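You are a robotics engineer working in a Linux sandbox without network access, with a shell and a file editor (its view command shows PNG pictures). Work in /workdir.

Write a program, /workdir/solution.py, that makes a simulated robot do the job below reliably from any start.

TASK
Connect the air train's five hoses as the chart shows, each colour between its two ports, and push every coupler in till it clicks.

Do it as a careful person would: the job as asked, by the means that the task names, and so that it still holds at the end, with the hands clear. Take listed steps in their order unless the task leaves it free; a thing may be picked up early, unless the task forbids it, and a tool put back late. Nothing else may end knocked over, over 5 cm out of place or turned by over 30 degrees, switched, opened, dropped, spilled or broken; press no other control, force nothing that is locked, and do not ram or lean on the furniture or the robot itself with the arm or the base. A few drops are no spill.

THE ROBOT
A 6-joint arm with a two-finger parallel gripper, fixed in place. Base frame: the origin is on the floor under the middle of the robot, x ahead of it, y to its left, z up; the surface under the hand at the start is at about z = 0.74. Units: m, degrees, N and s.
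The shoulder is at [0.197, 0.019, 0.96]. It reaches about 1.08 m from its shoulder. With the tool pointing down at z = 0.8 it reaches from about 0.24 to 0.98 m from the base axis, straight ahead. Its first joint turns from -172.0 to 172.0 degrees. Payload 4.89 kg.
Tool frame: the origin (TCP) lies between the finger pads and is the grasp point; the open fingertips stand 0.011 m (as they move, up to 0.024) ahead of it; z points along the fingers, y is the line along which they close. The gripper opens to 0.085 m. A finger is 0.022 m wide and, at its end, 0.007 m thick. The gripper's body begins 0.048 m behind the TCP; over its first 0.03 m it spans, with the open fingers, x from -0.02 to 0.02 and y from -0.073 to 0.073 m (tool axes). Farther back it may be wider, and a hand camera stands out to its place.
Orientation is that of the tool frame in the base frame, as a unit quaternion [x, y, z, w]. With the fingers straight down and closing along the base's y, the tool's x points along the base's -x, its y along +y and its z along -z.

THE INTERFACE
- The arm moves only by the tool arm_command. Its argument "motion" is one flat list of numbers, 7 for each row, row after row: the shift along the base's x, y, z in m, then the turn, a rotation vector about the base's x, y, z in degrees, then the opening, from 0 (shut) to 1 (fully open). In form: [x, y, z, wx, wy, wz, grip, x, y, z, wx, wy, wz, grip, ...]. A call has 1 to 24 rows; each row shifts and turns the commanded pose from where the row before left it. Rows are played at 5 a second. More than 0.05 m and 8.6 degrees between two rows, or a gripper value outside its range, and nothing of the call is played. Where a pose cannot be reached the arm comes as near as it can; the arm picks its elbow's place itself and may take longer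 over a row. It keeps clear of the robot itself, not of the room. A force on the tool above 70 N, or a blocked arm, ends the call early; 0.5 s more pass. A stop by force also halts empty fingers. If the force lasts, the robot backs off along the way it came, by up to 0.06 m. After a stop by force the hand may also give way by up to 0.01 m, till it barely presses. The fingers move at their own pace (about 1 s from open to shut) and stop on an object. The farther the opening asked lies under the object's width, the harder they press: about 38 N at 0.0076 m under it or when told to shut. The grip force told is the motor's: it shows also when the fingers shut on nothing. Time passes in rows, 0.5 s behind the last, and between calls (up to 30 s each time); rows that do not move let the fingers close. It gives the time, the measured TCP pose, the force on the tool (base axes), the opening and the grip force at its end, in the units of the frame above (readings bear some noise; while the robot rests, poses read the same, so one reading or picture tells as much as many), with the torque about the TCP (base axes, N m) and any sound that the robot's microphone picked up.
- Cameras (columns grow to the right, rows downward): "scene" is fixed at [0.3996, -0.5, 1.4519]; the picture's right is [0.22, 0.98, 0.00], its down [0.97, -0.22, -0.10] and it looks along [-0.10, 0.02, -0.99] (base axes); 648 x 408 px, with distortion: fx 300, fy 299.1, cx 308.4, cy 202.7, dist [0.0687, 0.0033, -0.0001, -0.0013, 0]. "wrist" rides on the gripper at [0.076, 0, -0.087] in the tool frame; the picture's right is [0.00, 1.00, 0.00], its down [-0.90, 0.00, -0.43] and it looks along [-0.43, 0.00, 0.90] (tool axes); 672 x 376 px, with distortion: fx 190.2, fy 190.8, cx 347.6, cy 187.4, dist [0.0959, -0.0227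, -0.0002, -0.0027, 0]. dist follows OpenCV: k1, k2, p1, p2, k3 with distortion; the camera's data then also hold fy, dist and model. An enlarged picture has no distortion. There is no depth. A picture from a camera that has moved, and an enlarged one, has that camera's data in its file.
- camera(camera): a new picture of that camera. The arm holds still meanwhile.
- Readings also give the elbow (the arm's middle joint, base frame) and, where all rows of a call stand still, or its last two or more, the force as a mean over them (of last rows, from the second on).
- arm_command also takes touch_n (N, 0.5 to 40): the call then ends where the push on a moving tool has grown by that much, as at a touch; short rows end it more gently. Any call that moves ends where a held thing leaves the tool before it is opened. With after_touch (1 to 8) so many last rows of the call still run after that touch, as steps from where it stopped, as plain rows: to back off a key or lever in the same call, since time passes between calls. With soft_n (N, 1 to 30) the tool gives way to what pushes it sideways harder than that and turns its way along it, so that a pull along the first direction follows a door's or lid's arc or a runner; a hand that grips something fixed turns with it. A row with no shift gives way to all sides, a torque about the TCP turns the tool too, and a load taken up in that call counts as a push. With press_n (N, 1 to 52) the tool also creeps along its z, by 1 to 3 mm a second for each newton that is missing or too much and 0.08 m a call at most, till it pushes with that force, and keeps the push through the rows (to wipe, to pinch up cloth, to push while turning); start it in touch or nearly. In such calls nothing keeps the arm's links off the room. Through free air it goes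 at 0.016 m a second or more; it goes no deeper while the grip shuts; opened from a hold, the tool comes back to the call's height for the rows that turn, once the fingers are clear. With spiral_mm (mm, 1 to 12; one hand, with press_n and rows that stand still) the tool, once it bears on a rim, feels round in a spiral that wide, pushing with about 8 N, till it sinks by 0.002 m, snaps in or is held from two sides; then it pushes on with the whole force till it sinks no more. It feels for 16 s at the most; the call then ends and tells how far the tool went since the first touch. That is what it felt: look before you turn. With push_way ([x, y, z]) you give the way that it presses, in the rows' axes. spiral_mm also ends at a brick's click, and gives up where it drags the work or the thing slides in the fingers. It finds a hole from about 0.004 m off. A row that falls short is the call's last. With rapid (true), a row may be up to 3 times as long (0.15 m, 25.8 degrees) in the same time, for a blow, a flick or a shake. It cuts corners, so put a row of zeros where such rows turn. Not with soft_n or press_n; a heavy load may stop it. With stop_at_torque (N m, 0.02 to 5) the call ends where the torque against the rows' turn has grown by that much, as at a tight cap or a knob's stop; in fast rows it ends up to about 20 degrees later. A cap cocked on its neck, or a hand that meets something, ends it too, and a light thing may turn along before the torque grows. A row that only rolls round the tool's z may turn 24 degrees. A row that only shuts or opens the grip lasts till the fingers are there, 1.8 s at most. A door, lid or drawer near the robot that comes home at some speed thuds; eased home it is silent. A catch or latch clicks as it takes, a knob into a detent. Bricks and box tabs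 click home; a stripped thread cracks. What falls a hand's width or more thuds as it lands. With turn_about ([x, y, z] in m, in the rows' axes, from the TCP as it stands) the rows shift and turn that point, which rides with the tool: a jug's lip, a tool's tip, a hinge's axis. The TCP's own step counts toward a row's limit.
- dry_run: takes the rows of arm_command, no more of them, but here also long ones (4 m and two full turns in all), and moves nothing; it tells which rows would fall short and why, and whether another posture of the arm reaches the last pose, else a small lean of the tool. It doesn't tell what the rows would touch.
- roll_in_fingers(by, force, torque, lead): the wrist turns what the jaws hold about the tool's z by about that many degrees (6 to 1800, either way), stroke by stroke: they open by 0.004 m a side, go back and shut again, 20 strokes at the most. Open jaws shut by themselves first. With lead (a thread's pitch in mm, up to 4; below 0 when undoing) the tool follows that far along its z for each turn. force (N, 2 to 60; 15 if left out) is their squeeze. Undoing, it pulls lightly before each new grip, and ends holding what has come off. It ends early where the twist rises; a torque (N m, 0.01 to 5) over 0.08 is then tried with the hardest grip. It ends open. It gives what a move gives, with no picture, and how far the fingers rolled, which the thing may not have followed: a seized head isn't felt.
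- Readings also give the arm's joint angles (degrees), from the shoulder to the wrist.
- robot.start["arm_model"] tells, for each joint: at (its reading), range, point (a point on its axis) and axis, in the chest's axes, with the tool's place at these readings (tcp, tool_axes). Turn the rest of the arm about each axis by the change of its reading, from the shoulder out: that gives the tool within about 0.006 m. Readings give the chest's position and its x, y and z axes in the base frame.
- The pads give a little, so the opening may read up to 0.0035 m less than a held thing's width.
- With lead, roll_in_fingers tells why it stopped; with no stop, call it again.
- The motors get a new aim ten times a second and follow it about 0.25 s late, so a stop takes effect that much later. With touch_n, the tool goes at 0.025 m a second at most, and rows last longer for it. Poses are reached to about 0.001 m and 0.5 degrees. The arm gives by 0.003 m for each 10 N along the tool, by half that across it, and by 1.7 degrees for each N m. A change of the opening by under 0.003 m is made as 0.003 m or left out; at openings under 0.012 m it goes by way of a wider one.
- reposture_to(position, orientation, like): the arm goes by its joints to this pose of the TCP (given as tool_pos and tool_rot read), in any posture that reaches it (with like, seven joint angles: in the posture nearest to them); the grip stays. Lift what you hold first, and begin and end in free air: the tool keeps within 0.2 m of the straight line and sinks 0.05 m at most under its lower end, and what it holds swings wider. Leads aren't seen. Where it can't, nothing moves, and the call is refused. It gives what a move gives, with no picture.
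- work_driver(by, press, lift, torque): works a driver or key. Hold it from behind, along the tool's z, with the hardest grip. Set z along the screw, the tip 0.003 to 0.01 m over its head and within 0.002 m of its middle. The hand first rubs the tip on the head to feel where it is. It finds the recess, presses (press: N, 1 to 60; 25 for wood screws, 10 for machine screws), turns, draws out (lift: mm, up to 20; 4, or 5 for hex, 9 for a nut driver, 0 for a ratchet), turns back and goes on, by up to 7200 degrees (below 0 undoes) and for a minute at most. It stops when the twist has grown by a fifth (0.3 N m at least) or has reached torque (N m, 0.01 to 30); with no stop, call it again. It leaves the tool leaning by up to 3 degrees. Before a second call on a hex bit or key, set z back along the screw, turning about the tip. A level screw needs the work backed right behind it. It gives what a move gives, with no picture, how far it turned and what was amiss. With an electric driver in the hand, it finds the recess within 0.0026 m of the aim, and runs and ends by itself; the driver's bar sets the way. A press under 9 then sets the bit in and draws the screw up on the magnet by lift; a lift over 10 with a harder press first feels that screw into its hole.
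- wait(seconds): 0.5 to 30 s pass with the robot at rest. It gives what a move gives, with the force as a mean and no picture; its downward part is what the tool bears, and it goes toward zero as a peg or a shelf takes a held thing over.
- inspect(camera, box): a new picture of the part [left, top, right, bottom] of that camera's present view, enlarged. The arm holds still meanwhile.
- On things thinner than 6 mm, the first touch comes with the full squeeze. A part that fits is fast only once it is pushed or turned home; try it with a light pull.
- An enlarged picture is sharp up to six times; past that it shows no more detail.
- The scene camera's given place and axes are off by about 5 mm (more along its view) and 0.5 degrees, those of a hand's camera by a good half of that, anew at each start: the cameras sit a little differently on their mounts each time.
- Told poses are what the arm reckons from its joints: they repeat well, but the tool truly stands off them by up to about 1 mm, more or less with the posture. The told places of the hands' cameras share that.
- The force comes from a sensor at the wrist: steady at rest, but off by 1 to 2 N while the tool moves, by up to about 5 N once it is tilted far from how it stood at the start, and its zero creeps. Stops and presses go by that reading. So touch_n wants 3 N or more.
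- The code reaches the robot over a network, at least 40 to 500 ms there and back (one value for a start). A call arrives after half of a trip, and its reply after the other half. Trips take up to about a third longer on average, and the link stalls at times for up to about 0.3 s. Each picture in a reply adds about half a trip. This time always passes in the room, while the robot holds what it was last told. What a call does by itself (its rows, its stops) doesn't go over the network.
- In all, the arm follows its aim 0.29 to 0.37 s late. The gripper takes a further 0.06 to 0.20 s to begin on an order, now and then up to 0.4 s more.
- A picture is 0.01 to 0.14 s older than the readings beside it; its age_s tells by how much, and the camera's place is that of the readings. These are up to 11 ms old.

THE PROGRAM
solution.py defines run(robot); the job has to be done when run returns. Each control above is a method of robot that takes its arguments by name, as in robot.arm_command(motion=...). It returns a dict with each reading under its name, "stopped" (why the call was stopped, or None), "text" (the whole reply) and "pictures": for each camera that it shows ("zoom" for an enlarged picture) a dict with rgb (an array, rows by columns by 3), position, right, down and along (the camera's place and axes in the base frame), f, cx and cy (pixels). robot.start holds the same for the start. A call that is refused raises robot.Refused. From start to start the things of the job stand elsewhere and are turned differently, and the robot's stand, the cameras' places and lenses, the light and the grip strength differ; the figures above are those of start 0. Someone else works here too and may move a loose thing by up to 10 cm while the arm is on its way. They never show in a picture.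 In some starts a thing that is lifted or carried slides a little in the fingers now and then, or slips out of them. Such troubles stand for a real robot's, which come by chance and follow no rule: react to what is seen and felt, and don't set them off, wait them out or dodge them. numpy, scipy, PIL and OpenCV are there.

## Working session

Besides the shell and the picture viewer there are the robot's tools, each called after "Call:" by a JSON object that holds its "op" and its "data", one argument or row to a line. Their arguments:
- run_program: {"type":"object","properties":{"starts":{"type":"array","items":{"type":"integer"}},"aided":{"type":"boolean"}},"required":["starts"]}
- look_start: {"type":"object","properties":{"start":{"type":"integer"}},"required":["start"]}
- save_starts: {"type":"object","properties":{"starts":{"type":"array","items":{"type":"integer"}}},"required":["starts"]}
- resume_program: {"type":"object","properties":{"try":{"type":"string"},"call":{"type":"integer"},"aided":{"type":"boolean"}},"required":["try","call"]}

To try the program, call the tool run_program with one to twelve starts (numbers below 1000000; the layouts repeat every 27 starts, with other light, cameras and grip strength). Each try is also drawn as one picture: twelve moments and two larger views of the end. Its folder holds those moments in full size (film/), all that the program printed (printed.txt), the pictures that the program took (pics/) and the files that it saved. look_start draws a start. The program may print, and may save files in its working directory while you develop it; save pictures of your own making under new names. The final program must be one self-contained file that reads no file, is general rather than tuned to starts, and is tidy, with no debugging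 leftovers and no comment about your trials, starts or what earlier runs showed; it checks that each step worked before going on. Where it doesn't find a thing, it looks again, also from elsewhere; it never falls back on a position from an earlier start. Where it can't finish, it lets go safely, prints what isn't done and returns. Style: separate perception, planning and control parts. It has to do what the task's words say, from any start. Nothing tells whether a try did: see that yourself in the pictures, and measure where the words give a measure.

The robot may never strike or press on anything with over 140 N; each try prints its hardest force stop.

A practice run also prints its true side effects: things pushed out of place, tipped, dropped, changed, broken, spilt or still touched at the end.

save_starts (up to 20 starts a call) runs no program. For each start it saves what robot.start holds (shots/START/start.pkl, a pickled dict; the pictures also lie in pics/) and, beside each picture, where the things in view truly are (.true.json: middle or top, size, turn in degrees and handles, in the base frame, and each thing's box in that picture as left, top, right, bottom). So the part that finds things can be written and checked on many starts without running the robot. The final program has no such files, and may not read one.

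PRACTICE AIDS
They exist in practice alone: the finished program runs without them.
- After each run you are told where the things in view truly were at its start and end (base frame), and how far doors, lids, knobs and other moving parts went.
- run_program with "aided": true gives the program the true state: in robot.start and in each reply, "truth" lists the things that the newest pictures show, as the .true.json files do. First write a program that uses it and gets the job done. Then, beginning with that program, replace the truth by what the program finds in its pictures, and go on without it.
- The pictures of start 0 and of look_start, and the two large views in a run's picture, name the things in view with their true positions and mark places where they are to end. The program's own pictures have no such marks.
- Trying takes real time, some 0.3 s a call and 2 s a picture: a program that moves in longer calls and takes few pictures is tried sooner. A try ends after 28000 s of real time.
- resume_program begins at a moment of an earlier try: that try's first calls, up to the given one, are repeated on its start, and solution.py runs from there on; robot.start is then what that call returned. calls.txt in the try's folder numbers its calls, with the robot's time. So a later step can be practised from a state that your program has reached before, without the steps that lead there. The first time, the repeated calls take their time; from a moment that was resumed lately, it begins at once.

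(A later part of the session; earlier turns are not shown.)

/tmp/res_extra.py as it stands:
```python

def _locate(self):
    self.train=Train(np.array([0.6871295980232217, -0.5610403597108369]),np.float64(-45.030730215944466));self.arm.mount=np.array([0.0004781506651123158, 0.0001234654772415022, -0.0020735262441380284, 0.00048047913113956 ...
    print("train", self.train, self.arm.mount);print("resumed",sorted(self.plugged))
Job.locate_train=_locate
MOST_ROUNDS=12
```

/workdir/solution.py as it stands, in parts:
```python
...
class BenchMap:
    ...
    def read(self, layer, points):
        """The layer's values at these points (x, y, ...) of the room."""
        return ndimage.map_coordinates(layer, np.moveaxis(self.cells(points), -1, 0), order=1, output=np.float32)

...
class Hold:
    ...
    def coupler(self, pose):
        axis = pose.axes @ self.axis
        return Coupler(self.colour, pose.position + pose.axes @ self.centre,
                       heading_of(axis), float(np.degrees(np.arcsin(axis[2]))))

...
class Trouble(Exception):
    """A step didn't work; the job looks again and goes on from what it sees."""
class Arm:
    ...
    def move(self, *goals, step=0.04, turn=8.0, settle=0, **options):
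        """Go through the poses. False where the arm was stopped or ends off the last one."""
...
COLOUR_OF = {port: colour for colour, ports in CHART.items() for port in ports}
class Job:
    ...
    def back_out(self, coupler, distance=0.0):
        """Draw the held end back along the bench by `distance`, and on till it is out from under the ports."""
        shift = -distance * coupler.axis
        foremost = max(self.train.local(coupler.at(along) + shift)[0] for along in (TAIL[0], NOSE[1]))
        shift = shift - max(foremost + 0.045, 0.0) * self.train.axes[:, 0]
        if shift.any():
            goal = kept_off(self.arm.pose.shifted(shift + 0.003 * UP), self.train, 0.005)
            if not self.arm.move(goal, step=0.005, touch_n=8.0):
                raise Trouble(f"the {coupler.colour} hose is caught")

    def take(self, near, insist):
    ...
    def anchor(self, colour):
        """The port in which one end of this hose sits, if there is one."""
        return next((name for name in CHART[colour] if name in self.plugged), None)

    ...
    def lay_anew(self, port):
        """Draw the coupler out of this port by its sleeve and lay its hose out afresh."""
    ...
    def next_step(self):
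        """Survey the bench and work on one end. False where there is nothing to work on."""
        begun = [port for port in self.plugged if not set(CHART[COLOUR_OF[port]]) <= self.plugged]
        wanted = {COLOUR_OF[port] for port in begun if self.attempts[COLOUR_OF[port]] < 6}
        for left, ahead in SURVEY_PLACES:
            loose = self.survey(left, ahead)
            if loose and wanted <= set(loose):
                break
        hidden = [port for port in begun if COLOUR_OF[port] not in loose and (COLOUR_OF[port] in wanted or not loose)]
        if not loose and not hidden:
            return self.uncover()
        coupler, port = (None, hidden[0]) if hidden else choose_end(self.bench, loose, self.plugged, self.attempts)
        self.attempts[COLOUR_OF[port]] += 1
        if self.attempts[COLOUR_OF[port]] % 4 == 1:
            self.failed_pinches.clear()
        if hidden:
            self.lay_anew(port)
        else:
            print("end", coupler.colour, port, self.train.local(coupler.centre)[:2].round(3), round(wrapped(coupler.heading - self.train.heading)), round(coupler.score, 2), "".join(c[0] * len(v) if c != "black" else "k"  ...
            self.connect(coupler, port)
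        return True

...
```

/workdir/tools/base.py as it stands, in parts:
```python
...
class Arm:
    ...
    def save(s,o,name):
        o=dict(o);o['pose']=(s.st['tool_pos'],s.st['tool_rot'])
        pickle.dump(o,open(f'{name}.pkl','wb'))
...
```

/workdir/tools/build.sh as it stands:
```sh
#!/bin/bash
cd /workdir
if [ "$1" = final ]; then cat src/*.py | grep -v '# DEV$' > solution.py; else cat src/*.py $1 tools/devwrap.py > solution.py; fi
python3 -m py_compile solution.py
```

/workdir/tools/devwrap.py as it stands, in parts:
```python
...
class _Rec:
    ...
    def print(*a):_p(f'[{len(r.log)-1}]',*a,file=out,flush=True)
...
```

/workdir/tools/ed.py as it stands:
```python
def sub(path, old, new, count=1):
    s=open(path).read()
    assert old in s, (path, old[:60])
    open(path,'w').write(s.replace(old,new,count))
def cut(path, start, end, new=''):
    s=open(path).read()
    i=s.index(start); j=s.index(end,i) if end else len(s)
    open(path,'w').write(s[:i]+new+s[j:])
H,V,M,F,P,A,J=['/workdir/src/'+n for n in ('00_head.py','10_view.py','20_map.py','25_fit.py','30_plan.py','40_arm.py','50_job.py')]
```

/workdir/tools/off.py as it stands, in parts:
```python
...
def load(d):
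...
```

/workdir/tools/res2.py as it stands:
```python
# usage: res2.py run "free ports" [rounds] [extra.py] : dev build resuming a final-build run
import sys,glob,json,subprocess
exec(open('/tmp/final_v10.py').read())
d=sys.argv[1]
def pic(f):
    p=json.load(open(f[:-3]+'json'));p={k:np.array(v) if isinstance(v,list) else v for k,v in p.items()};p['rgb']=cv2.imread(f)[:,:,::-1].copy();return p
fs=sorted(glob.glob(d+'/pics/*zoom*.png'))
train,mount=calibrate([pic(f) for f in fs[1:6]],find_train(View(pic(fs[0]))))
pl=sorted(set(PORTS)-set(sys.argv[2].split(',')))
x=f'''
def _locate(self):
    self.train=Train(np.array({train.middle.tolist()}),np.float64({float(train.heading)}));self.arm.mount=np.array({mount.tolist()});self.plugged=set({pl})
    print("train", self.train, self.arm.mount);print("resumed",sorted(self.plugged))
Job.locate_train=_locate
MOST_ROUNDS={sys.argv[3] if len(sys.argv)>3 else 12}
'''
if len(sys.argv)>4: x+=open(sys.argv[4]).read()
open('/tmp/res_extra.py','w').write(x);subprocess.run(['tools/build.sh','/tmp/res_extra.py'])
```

Call:
{"op": "resume_program", "data": {
  "try": "runs/043_start92924",
  "call": 389
}}

```text
start 92924: the program ran to its end; ended at 1071 s after 44 calls; force stops 0; side effects: none; picture: runs/044_start92924/film.png
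truly, at the start (base frame, m): red hose middle [0.717, -0.37, 0.744]; red coupler middle [0.572, -0.435, 0.747], turned -63.0 degrees; red coupler middle [0.594, -0.471, 0.747], turned -56.0 degrees; blue hose middle [0.348, -0.469, 0.743]; blue coupler middle [0.471, -0.368, 0.747], turned 122.0 degrees; blue coupler middle [0.494, -0.404, 0.747], turned 122.0 degrees; green hose middle [0.865, -0.344, 0.762]; green coupler middle [0.733, -0.411, 0.747], turned 113.0 degrees; green coupler middle [0.743, -0.443, 0.747], turned -73.0 degrees; yellow hose middle [0.408, -0.636, 0.744]; yellow coupler middle [0.559, -0.586, 0.747], turned -82.0 degrees; yellow coupler middle [0.567, -0.628, 0.747], turned 102.0 degrees; black hose middle [0.616, -0.159, 0.738]; black coupler middle [0.556, -0.306, 0.748], turned -8.0 degrees; black coupler middle [0.596, -0.316, 0.747], turned -14.0 degrees
truly, at the end (base frame, m): red hose middle [0.543, -0.481, 0.761]; red coupler middle [0.571, -0.664, 0.782], turned 45.0 degrees; red coupler middle [0.724, -0.512, 0.782], turned -134.0 degrees; blue hose middle [0.599, -0.473, 0.762]; blue coupler middle [0.825, -0.41, 0.782], turned 49.0 degrees; blue coupler middle [0.537, -0.698, 0.782], turned 47.0 degrees; green hose middle [0.558, -0.52, 0.775]; green coupler middle [0.486, -0.749, 0.782], turned -135.0 degrees; green coupler middle [0.792, -0.444, 0.782], turned -135.0 degrees; yellow hose middle [0.456, -0.581, 0.76]; yellow coupler middle [0.656, -0.58, 0.782], turned 28.0 degrees; yellow coupler middle [0.452, -0.783, 0.782], turned -172.0 degrees; black hose middle [0.674, -0.393, 0.76]; black coupler middle [0.622, -0.613, 0.782], turned 40.0 degrees; black coupler middle [0.893, -0.342, 0.782], turned -126.0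 degrees
[43] All five hoses are connected and clicked home.
[43] cpu 3.2
```

```bash
cd /workdir; grep -v ' port ' runs/044_start92924/log.txt | cut -c1-160 | tail -14; python3 - <<'E'
import pickle
L=pickle.load(open('/workdir/runs/044_start92924/rec.pkl','rb'))
for n,kw,o in L:
    if n=='dry_run': print(len(kw['motion'])//7,o['text'][:260].replace('\n',' | '))
E
cat > /tmp/x_noease.py <<'E'
def eased(pose): return [pose]
E
python3 tools/res2.py runs/043_start92924 "flowmeter out" 12 /tmp/x_noease.py
```

```text
[0] train Train(middle=array([ 0.6871, -0.561 ]), heading=np.float64(-45.030730215944466)) [ 0.0005  0.0001 -0.0021  0.0005 -0.0013 -0.0014]
[0] resumed ['cylinder in', 'cylinder out', 'drier in', 'drier out', 'flowmeter in', 'gas counter in', 'oil trap in', 'oil trap out', 'pump out']
[3] end green flowmeter out [-0.054 -0.454] -60 0.82 g
[6]    eased 0.03
[7]    direct 0.81
[9]    short 0.3
[11]    under
[16]    held [-2.2 -1.1 19.6] 8.9 was [-2.5  0.  20.3] 12.7 0.71
[18]    push ['snap'] [13.8  0.1  3. ] it sank and 
[43] All five hoses are connected and clicked home.
[43] cpu 3.2
4 would fall short: row 4 (row 4: joint 3 at its end (1 is at the shoulder); short by 0.046 m and 5.0 degrees; no clear posture reaches the last pose from here; it does with the tool turned by [-26.0, -15.0, 0.0] degrees about the base axes)
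4 every row is in reach
```

Call:
{"op": "resume_program", "data": {
  "try": "runs/043_start92924",
  "call": 389
}}

```text
start 92924: the program ran to its end; ended at 1233 s after 118 calls; force stops 0; side effects: none; picture: runs/045_start92924/film.png
truly, at the start (base frame, m): red hose middle [0.717, -0.37, 0.744]; red coupler middle [0.572, -0.435, 0.747], turned -63.0 degrees; red coupler middle [0.594, -0.471, 0.747], turned -56.0 degrees; blue hose middle [0.348, -0.469, 0.743]; blue coupler middle [0.471, -0.368, 0.747], turned 122.0 degrees; blue coupler middle [0.494, -0.404, 0.747], turned 122.0 degrees; green hose middle [0.865, -0.344, 0.762]; green coupler middle [0.733, -0.411, 0.747], turned 113.0 degrees; green coupler middle [0.743, -0.443, 0.747], turned -73.0 degrees; yellow hose middle [0.408, -0.636, 0.744]; yellow coupler middle [0.559, -0.586, 0.747], turned -82.0 degrees; yellow coupler middle [0.567, -0.628, 0.747], turned 102.0 degrees; black hose middle [0.616, -0.159, 0.738]; black coupler middle [0.556, -0.306, 0.748], turned -8.0 degrees; black coupler middle [0.596, -0.316, 0.747], turned -14.0 degrees
truly, at the end (base frame, m): red hose middle [0.543, -0.481, 0.762]; red coupler middle [0.571, -0.664, 0.782], turned 45.0 degrees; red coupler middle [0.724, -0.512, 0.782], turned -134.0 degrees; blue hose middle [0.599, -0.473, 0.762]; blue coupler middle [0.825, -0.41, 0.782], turned 49.0 degrees; blue coupler middle [0.537, -0.698, 0.782], turned 47.0 degrees; green hose middle [0.558, -0.52, 0.774]; green coupler middle [0.486, -0.749, 0.782], turned -135.0 degrees; green coupler middle [0.792, -0.444, 0.782], turned -135.0 degrees; yellow hose middle [0.456, -0.581, 0.76]; yellow coupler middle [0.656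, -0.58, 0.782], turned 28.0 degrees; yellow coupler middle [0.452, -0.783, 0.782], turned -175.0 degrees; black hose middle [0.674, -0.393, 0.76]; black coupler middle [0.622, -0.613, 0.782], turned 40.0 degrees; black coupler middle [0.893, -0.342, 0.782], turned -126.0 degrees
[117] All five hoses are connected and clicked home.
[117] cpu 8.8
```

```bash
cd /workdir; grep -v ' port ' runs/045_start92924/log.txt | grep -E 'end|anew|Trying|push' | cut -c1-110; python3 - <<'E'
exec(open('tools/ed.py').read())
sub(J,'''            if not self.arm.move(goal, step=0.005, touch_n=8.0):
                raise Trouble(f"the {coupler.colour} hose is caught")''','''            if not self.arm.move(goal, step=0.005, touch_n=8.0):
                self.caught = coupler.colour
                raise Trouble(f"the {coupler.colour} hose is caught")''')
sub(J,'''        self.attempts[COLOUR_OF[port]] += 1
        if self.attempts[COLOUR_OF[port]] % 4 == 1:
            self.failed_pinches.clear()
        if hidden:
            self.lay_anew(port)
''','''        colour = COLOUR_OF[port]
        self.attempts[colour] += 1
        if self.attempts[colour] % 4 == 1:
            self.failed_pinches.clear()
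        if hidden or (self.anchor(colour) is not None and self.attempts[colour] % 6 == 0):
            self.lay_anew(self.anchor(colour))
''')
sub(J,'''"""Survey the bench and work on one end. False where there is nothing to work on."""''','''"""Survey the bench and work on one end. False where there is nothing to work on.
        A begun hose is laid anew where its free end is hidden or keeps resisting."""''')
E
tools/build.sh final; diff /tmp/final_v10.py solution.py | grep '^>' ; cp solution.py /tmp/final_v11.py; rm -rf /tmp/src_v11; cp -r src /tmp/src_v11; awk 'length>120' solution.py | wc -l
python3 - <<'E'
import random
random.seed(777)
print([27*random.randrange(10,37000)+l for l in [17,14,9,16,15,3,26,13,25,0,20,7]])
E
```

```text
[3] end green flowmeter out [-0.052 -0.454] -60 0.82 g
[5] Trying again: the arm didn't get where it should.
[16] anew green cylinder in
[31]    push ['snap'] [18.  -1.5  0.9] it sank and 
[36] end green flowmeter out [-0.116 -0.328] 23 0.69 g
[43] Trying again: the fingers closed on the wrong thing.
[48] end green flowmeter out [-0.114 -0.332] 23 0.68 g
[58] Trying again: the fingers closed on the wrong thing.
[63] end green flowmeter out [-0.018 -0.386] -45 0.89 g
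[78] end green flowmeter out [-0.126 -0.514] -90 0.77 g
[92]    push ['snap'] [17.6  1.1  4.8] it sank and 
> # How far from the first joint the hand works freely with its fingers down.
> EASY_REACH = 0.85
> def eased(pose):
>     """The pose, and others that lie more and more towards the middle of the arm's range."""
>     spoke = np.append(pose.position[:2] - FIRST_JOINT, 0.0)
>     way = unit(spoke) * np.sign(0.65 * EASY_REACH - np.linalg.norm(spoke))
>     return [pose.shifted(by * way) for by in (0.0, 0.03, 0.06, 0.09)]
> 
> 
>                 too_far = max(np.linalg.norm(spot.centre[:2] - FIRST_JOINT) - EASY_REACH, 0.0)
>                                 - too_far - 0.0003 * abs(swing) - (0.3 if anchored else 0.1) * abs(stretch), spot))
>         self.unconfirmed = []
>                      and not any(coupler.is_near(other, 0.015) for other in self.unconfirmed)]
>         poses = [kept_off(pose, self.train, 0.015) for pose in eased(over)]
>         self.go(next(filter(self.arm.reaches, poses), poses[0]), settle=2)
>         """The surroundings of a coupler as a close view shows them. Surveys pass over one that can't be confirmed."""
>         self.unconfirmed.append(coupler)
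>         self.unconfirmed.pop()
>                 self.caught = coupler.colour
>         """Survey the bench and work on one end. False where there is nothing to work on.
>         A begun hose is laid anew where its free end is hidden or keeps resisting."""
>         colour = COLOUR_OF[port]
>         self.attempts[colour] += 1
>         if self.attempts[colour] % 4 == 1:
>         if hidden or (self.anchor(colour) is not None and self.attempts[colour] % 6 == 0):
>             self.lay_anew(self.anchor(colour))
>                     self.unconfirmed.clear()
0
[406070, 789170, 788733, 652498, 477726, 595056, 951695, 70996, 788911, 968652, 689654, 511576]
```

```bash
cd /workdir && cmp solution.py /tmp/final_v11.py && wc -l solution.py && python3 -m py_compile solution.py && ls runs | tail -5
```

```text
1687 solution.py
043_start92924
043_start949053
043_start995300
044_start92924
045_start92924
```

Call:
{"op": "run_program", "data": {
  "starts": [406070,789170,788733,652498,477726,595056,951695,70996,788911,968652,689654,511576]
}}

```text
start 406070: the program ran to its end; ended at 1005 s after 385 calls; force stops 0; side effects: none; picture: runs/046_start406070/film.png
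truly, at the start (base frame, m): red hose middle [0.717, -0.37, 0.744]; red coupler middle [0.572, -0.435, 0.747], turned -63.0 degrees; red coupler middle [0.594, -0.471, 0.747], turned -56.0 degrees; blue hose middle [0.348, -0.469, 0.743]; blue coupler middle [0.471, -0.368, 0.747], turned 122.0 degrees; blue coupler middle [0.494, -0.404, 0.747], turned 122.0 degrees; green hose middle [0.865, -0.344, 0.762]; green coupler middle [0.733, -0.411, 0.747], turned 113.0 degrees; green coupler middle [0.743, -0.443, 0.747], turned -73.0 degrees; yellow hose middle [0.408, -0.636, 0.744]; yellow coupler middle [0.559, -0.586, 0.747], turned -82.0 degrees; yellow coupler middle [0.567, -0.628, 0.747], turned 102.0 degrees; black hose middle [0.616, -0.159, 0.738]; black coupler middle [0.556, -0.306, 0.748], turned -8.0 degrees; black coupler middle [0.596, -0.316, 0.747], turned -14.0 degrees
truly, at the end (base frame, m): red hose middle [0.539, -0.485, 0.759]; red coupler middle [0.571, -0.664, 0.782], turned 52.0 degrees; red coupler middle [0.724, -0.512, 0.782], turned -132.0 degrees; blue hose middle [0.601, -0.473, 0.761]; blue coupler middle [0.825, -0.41, 0.782], turned -142.0 degrees; blue coupler middle [0.537, -0.698, 0.782], turned 57.0 degrees; green hose middle [0.581, -0.54, 0.777]; green coupler middle [0.486, -0.749, 0.782], turned -136.0 degrees; green coupler middle [0.791, -0.444, 0.782], turned -134.0 degrees; yellow hose middle [0.456, -0.582, 0.76]; yellow coupler middle [0.656, -0.58, 0.782], turned -132.0 degrees; yellow coupler middle [0.452, -0.783, 0.782], turned 173.0 degrees; black hose middle [0.682, -0.388, 0.761]; black coupler middle [0.622, -0.613, 0.782], turned 39.0 degrees; black coupler middle [0.893, -0.342, 0.782], turned -146.0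 degrees
Trying again: the green coupler didn't go into cylinder in.
Trying again: no green coupler lies where one seemed to.
All five hoses are connected and clicked home.

start 789170: the program ran to its end; ended at 948 s after 433 calls; force stops 0; side effects: none; picture: runs/046_start789170/film.png
truly, at the start (base frame, m): red hose middle [0.629, -0.25, 0.746]; red coupler middle [0.577, -0.401, 0.747], turned -12.0 degrees; red coupler middle [0.613, -0.407, 0.747], turned -7.0 degrees; blue hose middle [0.407, -0.418, 0.744]; blue coupler middle [0.442, -0.262, 0.747], turned -21.0 degrees; blue coupler middle [0.481, -0.277, 0.747], turned 160.0 degrees; green hose middle [0.863, -0.172, 0.745]; green coupler middle [0.757, -0.288, 0.748], turned 111.0 degrees; green coupler middle [0.768, -0.3, 0.747], turned -43.0 degrees; yellow hose middle [0.466, -0.596, 0.744]; yellow coupler middle [0.535, -0.456, 0.747], turned -53.0 degrees; yellow coupler middle [0.573, -0.475, 0.747], turned 157.0 degrees; black hose middle [0.716, -0.224, 0.745]; black coupler middle [0.558, -0.266, 0.748], turned -21.0 degrees; black coupler middle [0.591, -0.318, 0.753], turned -170.0 degrees
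truly, at the end (base frame, m): red hose middle [0.517, -0.386, 0.765]; red coupler middle [0.536, -0.558, 0.782], turned -35.0 degrees; red coupler middle [0.688, -0.406, 0.782], turned -135.0 degrees; blue hose middle [0.565, -0.367, 0.764]; blue coupler middle [0.79, -0.304, 0.782], turned 48.0 degrees; blue coupler middle [0.502, -0.592, 0.782], turned 56.0 degrees; green hose middle [0.528, -0.416, 0.763]; green coupler middle [0.451, -0.643, 0.782], turned -136.0 degrees; green coupler middle [0.756, -0.338, 0.782], turned -135.0 degrees; yellow hose middle [0.424, -0.473, 0.758]; yellow coupler middle [0.62, -0.473, 0.782], turned 59.0 degrees; yellow coupler middle [0.417, -0.677, 0.782], turned -138.0 degrees; black hose middle [0.64, -0.285, 0.761]; black coupler middle [0.586, -0.507, 0.782], turned 40.0 degrees; black coupler middle [0.858, -0.236, 0.782], turned 31.0 degrees
Trying again: the fingers came down on something.
Trying again: the red hose is caught.
Trying again: the red hose is caught.
All five hoses are connected and clicked home.

start 788733: the program ran to its end; ended at 728 s after 271 calls; force stops 0; side effects: none; picture: runs/046_start788733/film.png
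truly, at the start (base frame, m): red hose middle [0.665, -0.355, 0.744]; red coupler middle [0.594, -0.47, 0.747], turned 125.0 degrees; red coupler middle [0.617, -0.505, 0.747], turned -75.0 degrees; blue hose middle [0.312, -0.569, 0.744]; blue coupler middle [0.361, -0.417, 0.747], turned -26.0 degrees; blue coupler middle [0.399, -0.436, 0.747], turned 155.0 degrees; green hose middle [0.801, -0.233, 0.744]; green coupler middle [0.688, -0.345, 0.747], turned 143.0 degrees; green coupler middle [0.721, -0.371, 0.747], turned -38.0 degrees; yellow hose middle [0.391, -0.666, 0.744]; yellow coupler middle [0.476, -0.532, 0.747], turned -42.0 degrees; yellow coupler middle [0.508, -0.559, 0.747], turned 141.0 degrees; black hose middle [0.585, -0.259, 0.744]; black coupler middle [0.498, -0.393, 0.747], turned 155.0 degrees; black coupler middle [0.536, -0.411, 0.747], turned -26.0 degrees
truly, at the end (base frame, m): red hose middle [0.494, -0.471, 0.761]; red coupler middle [0.536, -0.629, 0.782], turned -133.0 degrees; red coupler middle [0.688, -0.476, 0.782], turned -134.0 degrees; blue hose middle [0.565, -0.438, 0.767]; blue coupler middle [0.79, -0.374, 0.782], turned -137.0 degrees; blue coupler middle [0.502, -0.663, 0.782], turned 41.0 degrees; green hose middle [0.529, -0.486, 0.764]; green coupler middle [0.451, -0.714, 0.782], turned 27.0 degrees; green coupler middle [0.756, -0.409, 0.782], turned -130.0 degrees; yellow hose middle [0.419, -0.548, 0.758]; yellow coupler middle [0.62, -0.544, 0.782], turned 46.0 degrees; yellow coupler middle [0.417, -0.748, 0.782], turned -171.0 degrees; black hose middle [0.637, -0.358, 0.759]; black coupler middle [0.858, -0.307, 0.782], turned -121.0 degrees
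Trying again: the fingers came down on something.
All five hoses are connected and clicked home.

start 652498: the program ran to its end; ended at 1099 s after 406 calls; force stops 0; side effects: none; picture: runs/046_start652498/film.png
truly, at the start (base frame, m): red hose middle [0.474, -0.335, 0.744]; red coupler middle [0.41, -0.432, 0.747], turned 106.0 degrees; red coupler middle [0.421, -0.473, 0.747], turned 112.0 degrees; blue hose middle [0.113, -0.377, 0.735]; blue coupler middle [0.252, -0.3, 0.748], turned 107.0 degrees; blue coupler middle [0.267, -0.341, 0.747], turned 109.0 degrees; green hose middle [0.657, -0.255, 0.744]; green coupler middle [0.506, -0.306, 0.747], turned 118.0 degrees; green coupler middle [0.525, -0.344, 0.747], turned -64.0 degrees; yellow hose middle [0.218, -0.614, 0.744]; yellow coupler middle [0.24, -0.457, 0.747], turned -18.0 degrees; yellow coupler middle [0.281, -0.468, 0.747], turned 165.0 degrees; black hose middle [0.478, -0.135, 0.744]; black coupler middle [0.342, -0.218, 0.747], turned 129.0 degrees; black coupler middle [0.368, -0.25, 0.747], turned -51.0 degrees
truly, at the end (base frame, m): red hose middle [0.313, -0.446, 0.762]; red coupler middle [0.359, -0.594, 0.782], turned -135.0 degrees; red coupler middle [0.511, -0.441, 0.782], turned 45.0 degrees; blue hose middle [0.388, -0.404, 0.76]; blue coupler middle [0.613, -0.339, 0.782], turned 48.0 degrees; blue coupler middle [0.325, -0.627, 0.782], turned 47.0 degrees; green hose middle [0.361, -0.46, 0.778]; green coupler middle [0.579, -0.373, 0.782], turned 48.0 degrees; green coupler middle [0.274, -0.678, 0.782], turned 44.0 degrees; yellow hose middle [0.243, -0.511, 0.761]; yellow coupler middle [0.444, -0.509, 0.782], turned 46.0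 degrees; yellow coupler middle [0.24, -0.712, 0.782], turned 47.0 degrees; black hose middle [0.461, -0.321, 0.759]; black coupler middle [0.41, -0.542, 0.782], turned -132.0 degrees; black coupler middle [0.68, -0.271, 0.782], turned -129.0 degrees
Trying again: the yellow hose slipped out.
Trying again: the yellow hose slipped out.
Trying again: the yellow coupler slipped out.
Trying again: the green coupler didn't go into flowmeter out.
Trying again: the red coupler slipped out.
All five hoses are connected and clicked home.

start 477726: the program ran to its end; ended at 914 s after 367 calls; force stops 0; side effects: none; picture: runs/046_start477726/film.png
truly, at the start (base frame, m): red hose middle [0.541, -0.257, 0.744]; red coupler middle [0.454, -0.391, 0.747], turned -30.0 degrees; red coupler middle [0.492, -0.408, 0.747], turned 155.0 degrees; blue hose middle [0.322, -0.434, 0.744]; blue coupler middle [0.33, -0.274, 0.747], turned -11.0 degrees; blue coupler middle [0.372, -0.282, 0.747], turned 170.0 degrees; green hose middle [0.674, -0.181, 0.744]; green coupler middle [0.546, -0.276, 0.748], turned 44.0 degrees; green coupler middle [0.575, -0.305, 0.747], turned -46.0 degrees; yellow hose middle [0.272, -0.587, 0.745]; yellow coupler middle [0.368, -0.462, 0.748], turned 9.0 degrees; yellow coupler middle [0.407, -0.497, 0.747], turned -53.0 degrees; black hose middle [0.532, -0.104, 0.744]; black coupler middle [0.432, -0.229, 0.747], turned 149.0 degrees; black coupler middle [0.468, -0.25, 0.747], turned -32.0 degrees
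truly, at the end (base frame, m): red hose middle [0.399, -0.343, 0.76]; red coupler middle [0.43, -0.523, 0.782], turned -135.0 degrees; red coupler middle [0.582, -0.37, 0.782], turned 41.0 degrees; blue hose middle [0.459, -0.332, 0.761]; blue coupler middle [0.684, -0.268, 0.782], turned 51.0 degrees; blue coupler middle [0.396, -0.557, 0.782], turned -163.0 degrees; green hose middle [0.423, -0.38, 0.763]; green coupler middle [0.345, -0.608, 0.782], turned 43.0 degrees; green coupler middle [0.65, -0.302, 0.782], turned -130.0 degrees; yellow hose middle [0.319, -0.437, 0.758]; yellow coupler middle [0.514, -0.438, 0.782], turned -133.0 degrees; yellow coupler middle [0.311, -0.642, 0.782], turned 140.0 degrees; black hose middle [0.529, -0.253, 0.764]; black coupler middle [0.752, -0.201, 0.782], turned -133.0 degrees
Trying again: the fingers came down on something.
Trying again: the fingers closed on the wrong thing.
Trying again: no blue coupler lies where one seemed to.
Trying again: the fingers came down on something.
All five hoses are connected and clicked home.

start 595056: the program ran to its end; ended at 892 s after 361 calls; force stops 0; side effects: none; picture: runs/046_start595056/film.png
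truly, at the start (base frame, m): red hose middle [0.572, -0.315, 0.744]; red coupler middle [0.451, -0.403, 0.747], turned 140.0 degrees; red coupler middle [0.47, -0.441, 0.747], turned -88.0 degrees; blue hose middle [0.176, -0.38, 0.737]; blue coupler middle [0.325, -0.326, 0.748], turned 96.0 degrees; blue coupler middle [0.334, -0.367, 0.747], turned 102.0 degrees; green hose middle [0.744, -0.268, 0.744]; green coupler middle [0.604, -0.329, 0.747], turned 110.0 degrees; green coupler middle [0.618, -0.368, 0.747], turned -72.0 degrees; yellow hose middle [0.27, -0.423, 0.745]; yellow coupler middle [0.394, -0.326, 0.747], turned 123.0 degrees; yellow coupler middle [0.416, -0.361, 0.747], turned -64.0 degrees; black hose middle [0.505, -0.112, 0.744]; black coupler middle [0.383, -0.215, 0.747], turned 138.0 degrees; black coupler middle [0.414, -0.243, 0.747], turned -43.0 degrees
truly, at the end (base frame, m): red hose middle [0.391, -0.425, 0.761]; red coupler middle [0.43, -0.594, 0.782], turned 45.0 degrees; red coupler middle [0.582, -0.441, 0.782], turned -122.0 degrees; blue hose middle [0.463, -0.398, 0.761]; blue coupler middle [0.684, -0.339, 0.782], turned 44.0 degrees; blue coupler middle [0.396, -0.627, 0.782], turned -145.0 degrees; green hose middle [0.42, -0.451, 0.771]; green coupler middle [0.345, -0.678, 0.782], turned -134.0 degrees; green coupler middle [0.65, -0.373, 0.782], turned -136.0 degrees; yellow hose middle [0.315, -0.507, 0.76]; yellow coupler middle [0.514, -0.509, 0.782], turned 46.0 degrees; yellow coupler middle [0.311, -0.712, 0.782], turned -141.0 degrees; black hose middle [0.531, -0.322, 0.761]; black coupler middle [0.481, -0.542, 0.782], turned -99.0 degrees; black coupler middle [0.752, -0.271, 0.782], turned -133.0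 degrees
Trying again: the fingers came down on something.
All five hoses are connected and clicked home.

start 951695: the program ran to its end; ended at 1108 s after 413 calls; force stops 0; side effects: none; picture: runs/046_start951695/film.png
truly, at the start (base frame, m): red hose middle [0.569, -0.419, 0.744]; red coupler middle [0.449, -0.524, 0.747], turned -42.0 degrees; red coupler middle [0.481, -0.552, 0.747], turned 140.0 degrees; blue hose middle [0.203, -0.701, 0.745]; blue coupler middle [0.23, -0.544, 0.747], turned 165.0 degrees; blue coupler middle [0.267, -0.556, 0.747], turned 161.0 degrees; green hose middle [0.678, -0.401, 0.744]; green coupler middle [0.563, -0.512, 0.747], turned 142.0 degrees; green coupler middle [0.595, -0.538, 0.747], turned -39.0 degrees; yellow hose middle [0.274, -0.733, 0.745]; yellow coupler middle [0.404, -0.639, 0.747], turned 120.0 degrees; yellow coupler middle [0.419, -0.671, 0.747], turned 118.0 degrees; black hose middle [0.609, -0.213, 0.744]; black coupler middle [0.476, -0.3, 0.747], turned 131.0 degrees; black coupler middle [0.503, -0.332, 0.747], turned -50.0 degrees
truly, at the end (base frame, m): red hose middle [0.402, -0.553, 0.757]; red coupler middle [0.43, -0.735, 0.782], turned -126.0 degrees; red coupler middle [0.582, -0.582, 0.782], turned -128.0 degrees; blue hose middle [0.459, -0.543, 0.767]; blue coupler middle [0.684, -0.481, 0.782], turned 44.0 degrees; blue coupler middle [0.396, -0.769, 0.782], turned -135.0 degrees; green hose middle [0.423, -0.592, 0.766]; green coupler middle [0.345, -0.82, 0.782], turned -133.0 degrees; green coupler middle [0.65, -0.515, 0.782], turned -133.0 degrees; yellow hose middle [0.313, -0.654, 0.758]; yellow coupler middle [0.514, -0.65, 0.782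], turned 49.0 degrees; yellow coupler middle [0.311, -0.854, 0.782], turned 47.0 degrees; black hose middle [0.532, -0.463, 0.763]; black coupler middle [0.481, -0.684, 0.782], turned -142.0 degrees; black coupler middle [0.752, -0.413, 0.782], turned -118.0 degrees
Trying again: the fingers came down on something.
Trying again: the yellow coupler slipped out.
Trying again: the fingers came down on something.
Trying again: the fingers came down on something.
Trying again: the fingers came down on something.
All five hoses are connected and clicked home.

start 70996: the program ran to its end; ended at 830 s after 325 calls; force stops 0; side effects: none; picture: runs/046_start70996/film.png
truly, at the start (base frame, m): red hose middle [0.708, -0.34, 0.744]; red coupler middle [0.546, -0.354, 0.747], turned 103.0 degrees; red coupler middle [0.562, -0.4, 0.747], turned 107.0 degrees; blue hose middle [0.383, -0.475, 0.744]; blue coupler middle [0.434, -0.325, 0.747], turned -27.0 degrees; blue coupler middle [0.472, -0.343, 0.747], turned 154.0 degrees; green hose middle [0.703, -0.42, 0.745]; green coupler middle [0.569, -0.504, 0.747], turned 131.0 degrees; green coupler middle [0.587, -0.529, 0.747], turned 125.0 degrees; yellow hose middle [0.414, -0.708, 0.744]; yellow coupler middle [0.443, -0.555, 0.747], turned -25.0 degrees; yellow coupler middle [0.484, -0.562, 0.747], turned 174.0 degrees; black hose middle [0.694, -0.241, 0.744]; black coupler middle [0.536, -0.257, 0.747], turned 104.0 degrees; black coupler middle [0.545, -0.297, 0.747], turned -77.0 degrees
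truly, at the end (base frame, m): red hose middle [0.507, -0.448, 0.76]; red coupler middle [0.536, -0.629, 0.782], turned -25.0 degrees; red coupler middle [0.688, -0.476, 0.782], turned 31.0 degrees; blue hose middle [0.566, -0.438, 0.763]; blue coupler middle [0.79, -0.375, 0.782], turned -148.0 degrees; blue coupler middle [0.502, -0.663, 0.782], turned 47.0 degrees; green hose middle [0.528, -0.485, 0.762]; green coupler middle [0.451, -0.713, 0.782], turned -139.0 degrees; green coupler middle [0.756, -0.409, 0.782], turned -131.0 degrees; yellow hose middle [0.425, -0.542, 0.763]; yellow coupler middle [0.62, -0.544, 0.782], turned 46.0 degrees; yellow coupler middle [0.417, -0.748, 0.782], turned -129.0 degrees; black hose middle [0.637, -0.357, 0.761]; black coupler middle [0.587, -0.578, 0.782], turned -131.0 degrees; black coupler middle [0.858, -0.307, 0.782], turned -133.0 degrees
Trying again: the fingers closed on the wrong thing.
Trying again: no yellow coupler lies where one seemed to.
Trying again: no yellow coupler lies where one seemed to.
Trying again: the yellow hose is caught.
All five hoses are connected and clicked home.

start 788911: the program ran to its end; ended at 858 s after 315 calls; force stops 0; side effects: none; picture: runs/046_start788911/film.png
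truly, at the start (base frame, m): red hose middle [0.609, -0.395, 0.744]; red coupler middle [0.48, -0.488, 0.747], turned -48.0 degrees; red coupler middle [0.509, -0.519, 0.747], turned 135.0 degrees; blue hose middle [0.273, -0.655, 0.744]; blue coupler middle [0.372, -0.53, 0.747], turned -46.0 degrees; blue coupler middle [0.401, -0.56, 0.747], turned 135.0 degrees; green hose middle [0.642, -0.571, 0.744]; green coupler middle [0.507, -0.634, 0.747], turned 106.0 degrees; green coupler middle [0.518, -0.675, 0.747], turned -76.0 degrees; yellow hose middle [0.296, -0.803, 0.744]; yellow coupler middle [0.428, -0.713, 0.747], turned -65.0 degrees; yellow coupler middle [0.446, -0.751, 0.747], turned 118.0 degrees; black hose middle [0.581, -0.198, 0.739]; black coupler middle [0.513, -0.343, 0.748], turned -12.0 degrees; black coupler middle [0.553, -0.355, 0.747], turned -17.0 degrees
truly, at the end (base frame, m): red hose middle [0.433, -0.591, 0.762]; red coupler middle [0.465, -0.77, 0.782], turned -132.0 degrees; blue hose middle [0.49, -0.583, 0.762]; blue coupler middle [0.719, -0.516, 0.782], turned 45.0 degrees; blue coupler middle [0.431, -0.804, 0.782], turned 46.0 degrees; green hose middle [0.457, -0.629, 0.765]; green coupler middle [0.38, -0.855, 0.782], turned -133.0 degrees; green coupler middle [0.685, -0.55, 0.782], turned -132.0 degrees; yellow hose middle [0.35, -0.688, 0.759]; yellow coupler middle [0.346, -0.889, 0.782], turned -143.0 degrees; black hose middle [0.571, -0.495, 0.758]; black coupler middle [0.787, -0.448, 0.782], turned 44.0 degrees
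Trying again: the blue hose slipped out.
All five hoses are connected and clicked home.

start 968652: the program ran to its end; ended at 776 s after 323 calls; force stops 0; side effects: none; picture: runs/046_start968652/film.png
truly, at the start (base frame, m): red hose middle [0.571, -0.2, 0.745]; red coupler middle [0.456, -0.31, 0.747], turned -43.0 degrees; red coupler middle [0.47, -0.318, 0.747], turned -44.0 degrees; blue hose middle [0.256, -0.474, 0.744]; blue coupler middle [0.301, -0.321, 0.747], turned -24.0 degrees; blue coupler middle [0.339, -0.338, 0.747], turned 156.0 degrees; green hose middle [0.613, -0.241, 0.745]; green coupler middle [0.519, -0.371, 0.747], turned -29.0 degrees; green coupler middle [0.552, -0.386, 0.747], turned -31.0 degrees; yellow hose middle [0.283, -0.606, 0.744]; yellow coupler middle [0.412, -0.512, 0.747], turned -63.0 degrees; yellow coupler middle [0.432, -0.549, 0.747], turned 120.0 degrees; black hose middle [0.591, -0.044, 0.744]; black coupler middle [0.484, -0.163, 0.747], turned 146.0 degrees; black coupler middle [0.519, -0.187, 0.747], turned -35.0 degrees
truly, at the end (base frame, m): red hose middle [0.436, -0.377, 0.761]; red coupler middle [0.465, -0.558, 0.782], turned 37.0 degrees; blue hose middle [0.494, -0.367, 0.769]; blue coupler middle [0.719, -0.304, 0.782], turned 47.0 degrees; blue coupler middle [0.431, -0.592, 0.782], turned -130.0 degrees; green hose middle [0.458, -0.415, 0.764]; green coupler middle [0.38, -0.643, 0.782], turned 43.0 degrees; green coupler middle [0.685, -0.338, 0.782], turned -89.0 degrees; yellow hose middle [0.348, -0.478, 0.759]; yellow coupler middle [0.346, -0.677, 0.782], turned -137.0 degrees; black hose middle [0.567, -0.287, 0.759]; black coupler middle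 [0.787, -0.236, 0.782], turned -132.0 degrees
Trying again: the red coupler didn't go into pump out.
All five hoses are connected and clicked home.

start 689654: the program ran to its end; ended at 702 s after 263 calls; force stops 0; side effects: none; picture: runs/046_start689654/film.png
truly, at the start (base frame, m): red hose middle [0.533, -0.367, 0.746]; red coupler middle [0.477, -0.519, 0.747], turned -13.0 degrees; red coupler middle [0.553, -0.527, 0.747], turned -1.0 degrees; blue hose middle [0.187, -0.622, 0.744]; blue coupler middle [0.269, -0.481, 0.747], turned -40.0 degrees; blue coupler middle [0.284, -0.505, 0.747], turned 155.0 degrees; green hose middle [0.574, -0.32, 0.748]; green coupler middle [0.457, -0.43, 0.747], turned 131.0 degrees; green coupler middle [0.515, -0.458, 0.748], turned 145.0 degrees; yellow hose middle [0.255, -0.545, 0.749]; yellow coupler middle [0.382, -0.465, 0.748], turned -15.0 degrees; yellow coupler middle [0.406, -0.49, 0.748], turned -86.0 degrees; black hose middle [0.589, -0.256, 0.747]; black coupler middle [0.427, -0.28, 0.747], turned 107.0 degrees; black coupler middle [0.449, -0.328, 0.748], turned -16.0 degrees
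truly, at the end (base frame, m): red hose middle [0.401, -0.483, 0.762]; red coupler middle [0.43, -0.664, 0.782], turned 47.0 degrees; blue hose middle [0.458, -0.474, 0.768]; blue coupler middle [0.684, -0.41, 0.782], turned -136.0 degrees; blue coupler middle [0.396, -0.698, 0.782], turned -136.0 degrees; green hose middle [0.422, -0.522, 0.768]; green coupler middle [0.65, -0.444, 0.782], turned -133.0 degrees; green coupler middle [0.345, -0.749, 0.782], turned -137.0 degrees; yellow hose middle [0.314, -0.583, 0.762]; yellow coupler middle [0.311, -0.783, 0.782], turned -128.0 degrees; black hose middle [0.529, -0.394, 0.765]; black coupler middle [0.752, -0.342, 0.782], turned -133.0 degrees
All five hoses are connected and clicked home.

start 511576: the program ran to its end; ended at 853 s after 321 calls; force stops 0; side effects: none; picture: runs/046_start511576/film.png
truly, at the start (base frame, m): red hose middle [0.529, -0.318, 0.744]; red coupler middle [0.432, -0.444, 0.747], turned 150.0 degrees; red coupler middle [0.468, -0.466, 0.747], turned -28.0 degrees; blue hose middle [0.224, -0.656, 0.744]; blue coupler middle [0.284, -0.508, 0.747], turned -30.0 degrees; blue coupler middle [0.32, -0.529, 0.747], turned 151.0 degrees; green hose middle [0.666, -0.413, 0.744]; green coupler middle [0.52, -0.478, 0.747], turned 122.0 degrees; green coupler middle [0.542, -0.514, 0.747], turned -58.0 degrees; yellow hose middle [0.378, -0.771, 0.778]; yellow coupler middle [0.408, -0.625, 0.747], turned 158.0 degrees; yellow coupler middle [0.447, -0.64, 0.747], turned 161.0 degrees; black hose middle [0.58, -0.237, 0.746]; black coupler middle [0.436, -0.314, 0.747], turned 119.0 degrees; black coupler middle [0.493, -0.376, 0.748], turned 12.0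 degrees
truly, at the end (base frame, m): red hose middle [0.435, -0.518, 0.76]; red coupler middle [0.465, -0.7, 0.782], turned -134.0 degrees; red coupler middle [0.617, -0.547, 0.781], turned -128.0 degrees; blue hose middle [0.494, -0.509, 0.769]; blue coupler middle [0.719, -0.445, 0.782], turned 46.0 degrees; blue coupler middle [0.431, -0.734, 0.782], turned 52.0 degrees; green hose middle [0.458, -0.557, 0.764]; green coupler middle [0.38, -0.784, 0.782], turned -134.0 degrees; green coupler middle [0.685, -0.479, 0.782], turned -132.0 degrees; yellow hose middle [0.344, -0.618, 0.765]; yellow coupler middle [0.55, -0.615, 0.782], turned 47.0 degrees; yellow coupler middle [0.346, -0.818, 0.782], turned -136.0 degrees; black hose middle [0.567, -0.429, 0.759]; black coupler middle [0.516, -0.649, 0.782], turned -126.0 degrees; black coupler middle [0.787, -0.377, 0.782], turned -133.0 degrees
Trying again: the blue coupler slipped out.
All five hoses are connected and clicked home.
```

```bash
cd /workdir && cat > /tmp/mont.py <<'E'
import glob,sys
from PIL import Image, ImageDraw
runs=sys.argv[2:]
W,H=190,190
im=Image.new('RGB',(W*10,H*len(runs)),'white')
d=ImageDraw.Draw(im)
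for r,run in enumerate(runs):
    fs=sorted(glob.glob(f'runs/{run}/pics/*zoom*.png'),key=lambda f:int(f.split('/')[-1].split('_')[0]))[-10:]
    for c,f in enumerate(fs):
        p=Image.open(f).convert('RGB')
        p.thumbnail((W,H))
        im.paste(p,(c*W,r*H))
        d.text((c*W+2,r*H+2),run.split('start')[1]+' '+f.split('/')[-1].split('_')[0],fill='magenta')
im.save(sys.argv[1])
E
python3 /tmp/mont.py /tmp/m046.png 046_start788733 046_start477726 046_start788911 046_start968652 046_start689654; ls runs/046_start788911 runs/046_start788911/film; ls runs/046_start788911/pics | tail -25
```

```text
runs/046_start788911:
calls.txt
film
film.png
pics
printed.txt
solution.py

runs/046_start788911/film:
00_0s.png
01_29s.png
02_68s.png
03_111s.png
04_144s.png
05_185s.png
06_239s.png
07_309s.png
08_391s.png
09_550s.png
10_685s.png
11_858s.png
324_zoom.png
327_zoom.json
327_zoom.png
334_zoom.json
334_zoom.png
341_zoom.json
341_zoom.png
343_zoom.json
343_zoom.png
345_zoom.json
345_zoom.png
347_zoom.json
347_zoom.png
349_zoom.json
349_zoom.png
351_zoom.json
351_zoom.png
353_zoom.json
353_zoom.png
355_zoom.json
355_zoom.png
357_zoom.json
357_zoom.png
359_zoom.json
359_zoom.png
```

View /tmp/m046.png

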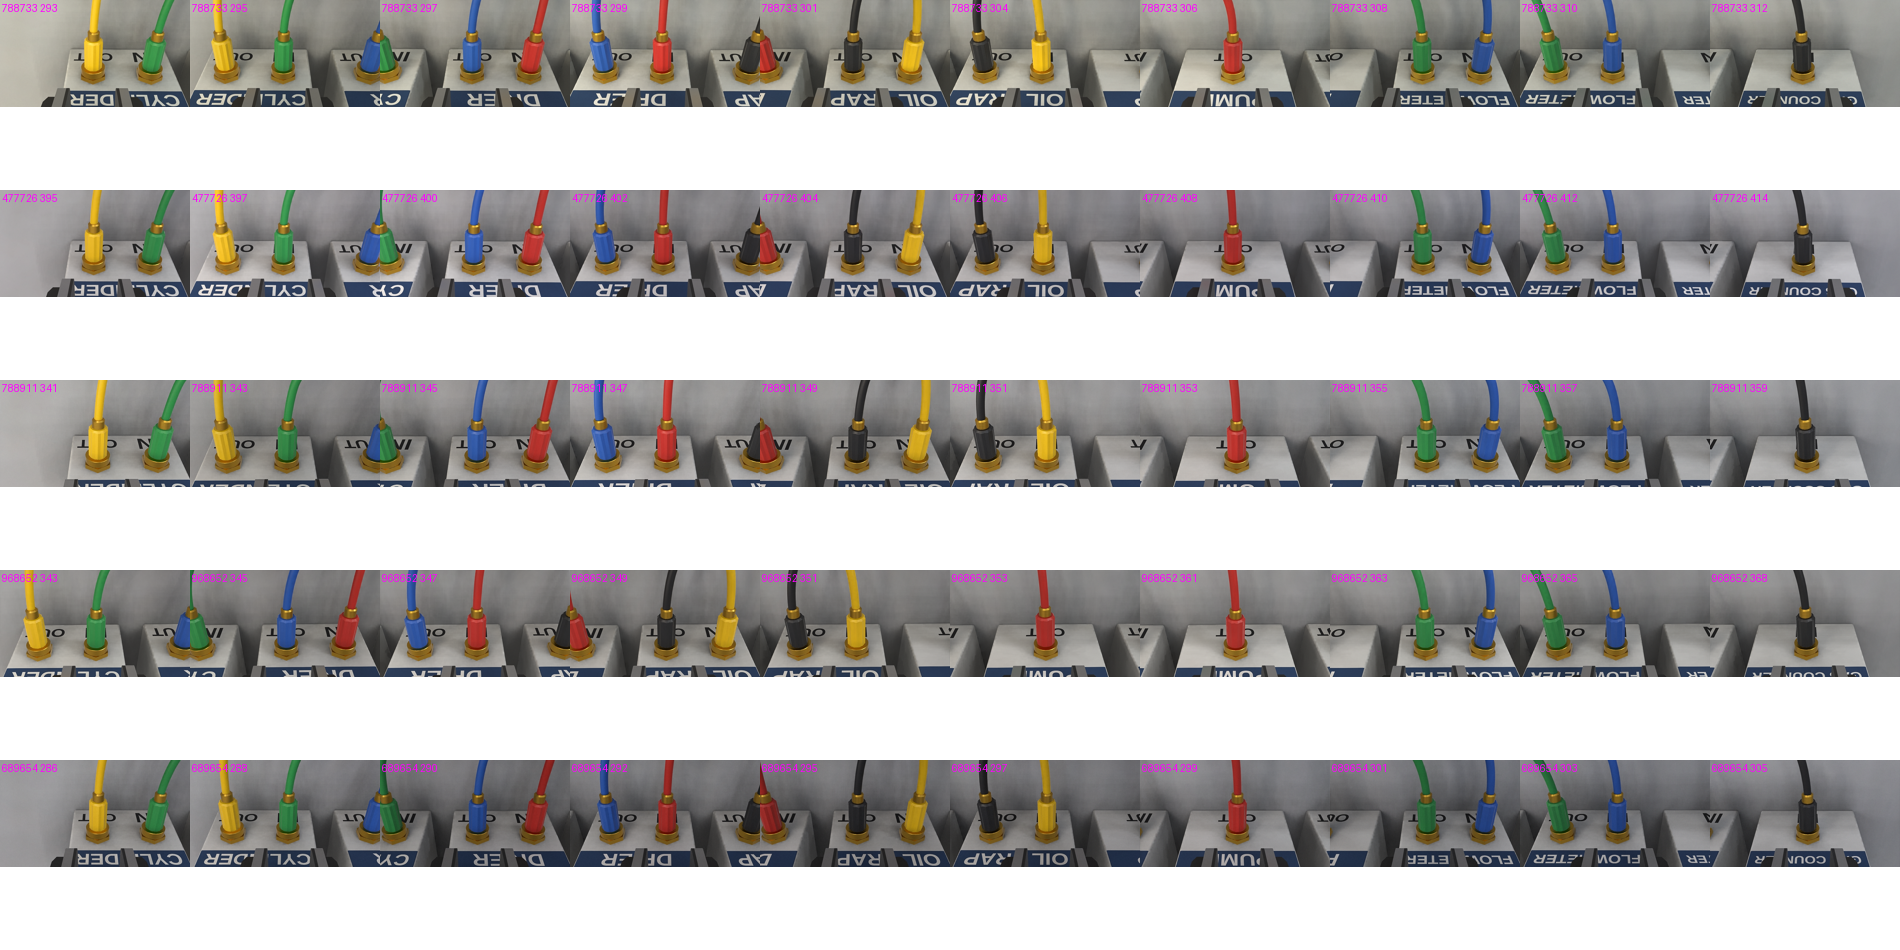

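```bash
cd /workdir && tail -28 runs/046_start968652/calls.txt | cut -c1-220; echo; cat runs/046_start968652/printed.txt; grep -ci click runs/046_start*/calls.txt
```

```text
296 736.9 s inspect
297 739.0 s arm_command
298 739.1 s inspect
299 741.0 s arm_command
300 741.1 s inspect
301 743.2 s arm_command
302 743.3 s inspect
303 745.2 s arm_command
304 745.3 s inspect
305 747.4 s arm_command
306 747.4 s inspect
307 749.0 s arm_command
308 751.2 s arm_command
309 752.6 s arm_command
310 760.5 s arm_command
311 761.5 s arm_command
312 762.6 s arm_command
313 764.0 s arm_command
314 764.1 s inspect
315 766.2 s arm_command
316 766.3 s inspect
317 768.2 s arm_command
318 768.3 s inspect
319 770.5 s arm_command
320 770.6 s inspect
321 771.7 s arm_command
322 772.5 s arm_command
323 775.8 s arm_command

Trying again: the red coupler didn't go into pump out.
All five hoses are connected and clicked home.
runs/046_start406070/calls.txt:0
runs/046_start477726/calls.txt:0
runs/046_start511576/calls.txt:0
runs/046_start595056/calls.txt:0
runs/046_start652498/calls.txt:0
runs/046_start689654/calls.txt:0
runs/046_start70996/calls.txt:0
runs/046_start788733/calls.txt:0
runs/046_start788911/calls.txt:0
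runs/046_start789170/calls.txt:0
runs/046_start951695/calls.txt:0
runs/046_start968652/calls.txt:0
```

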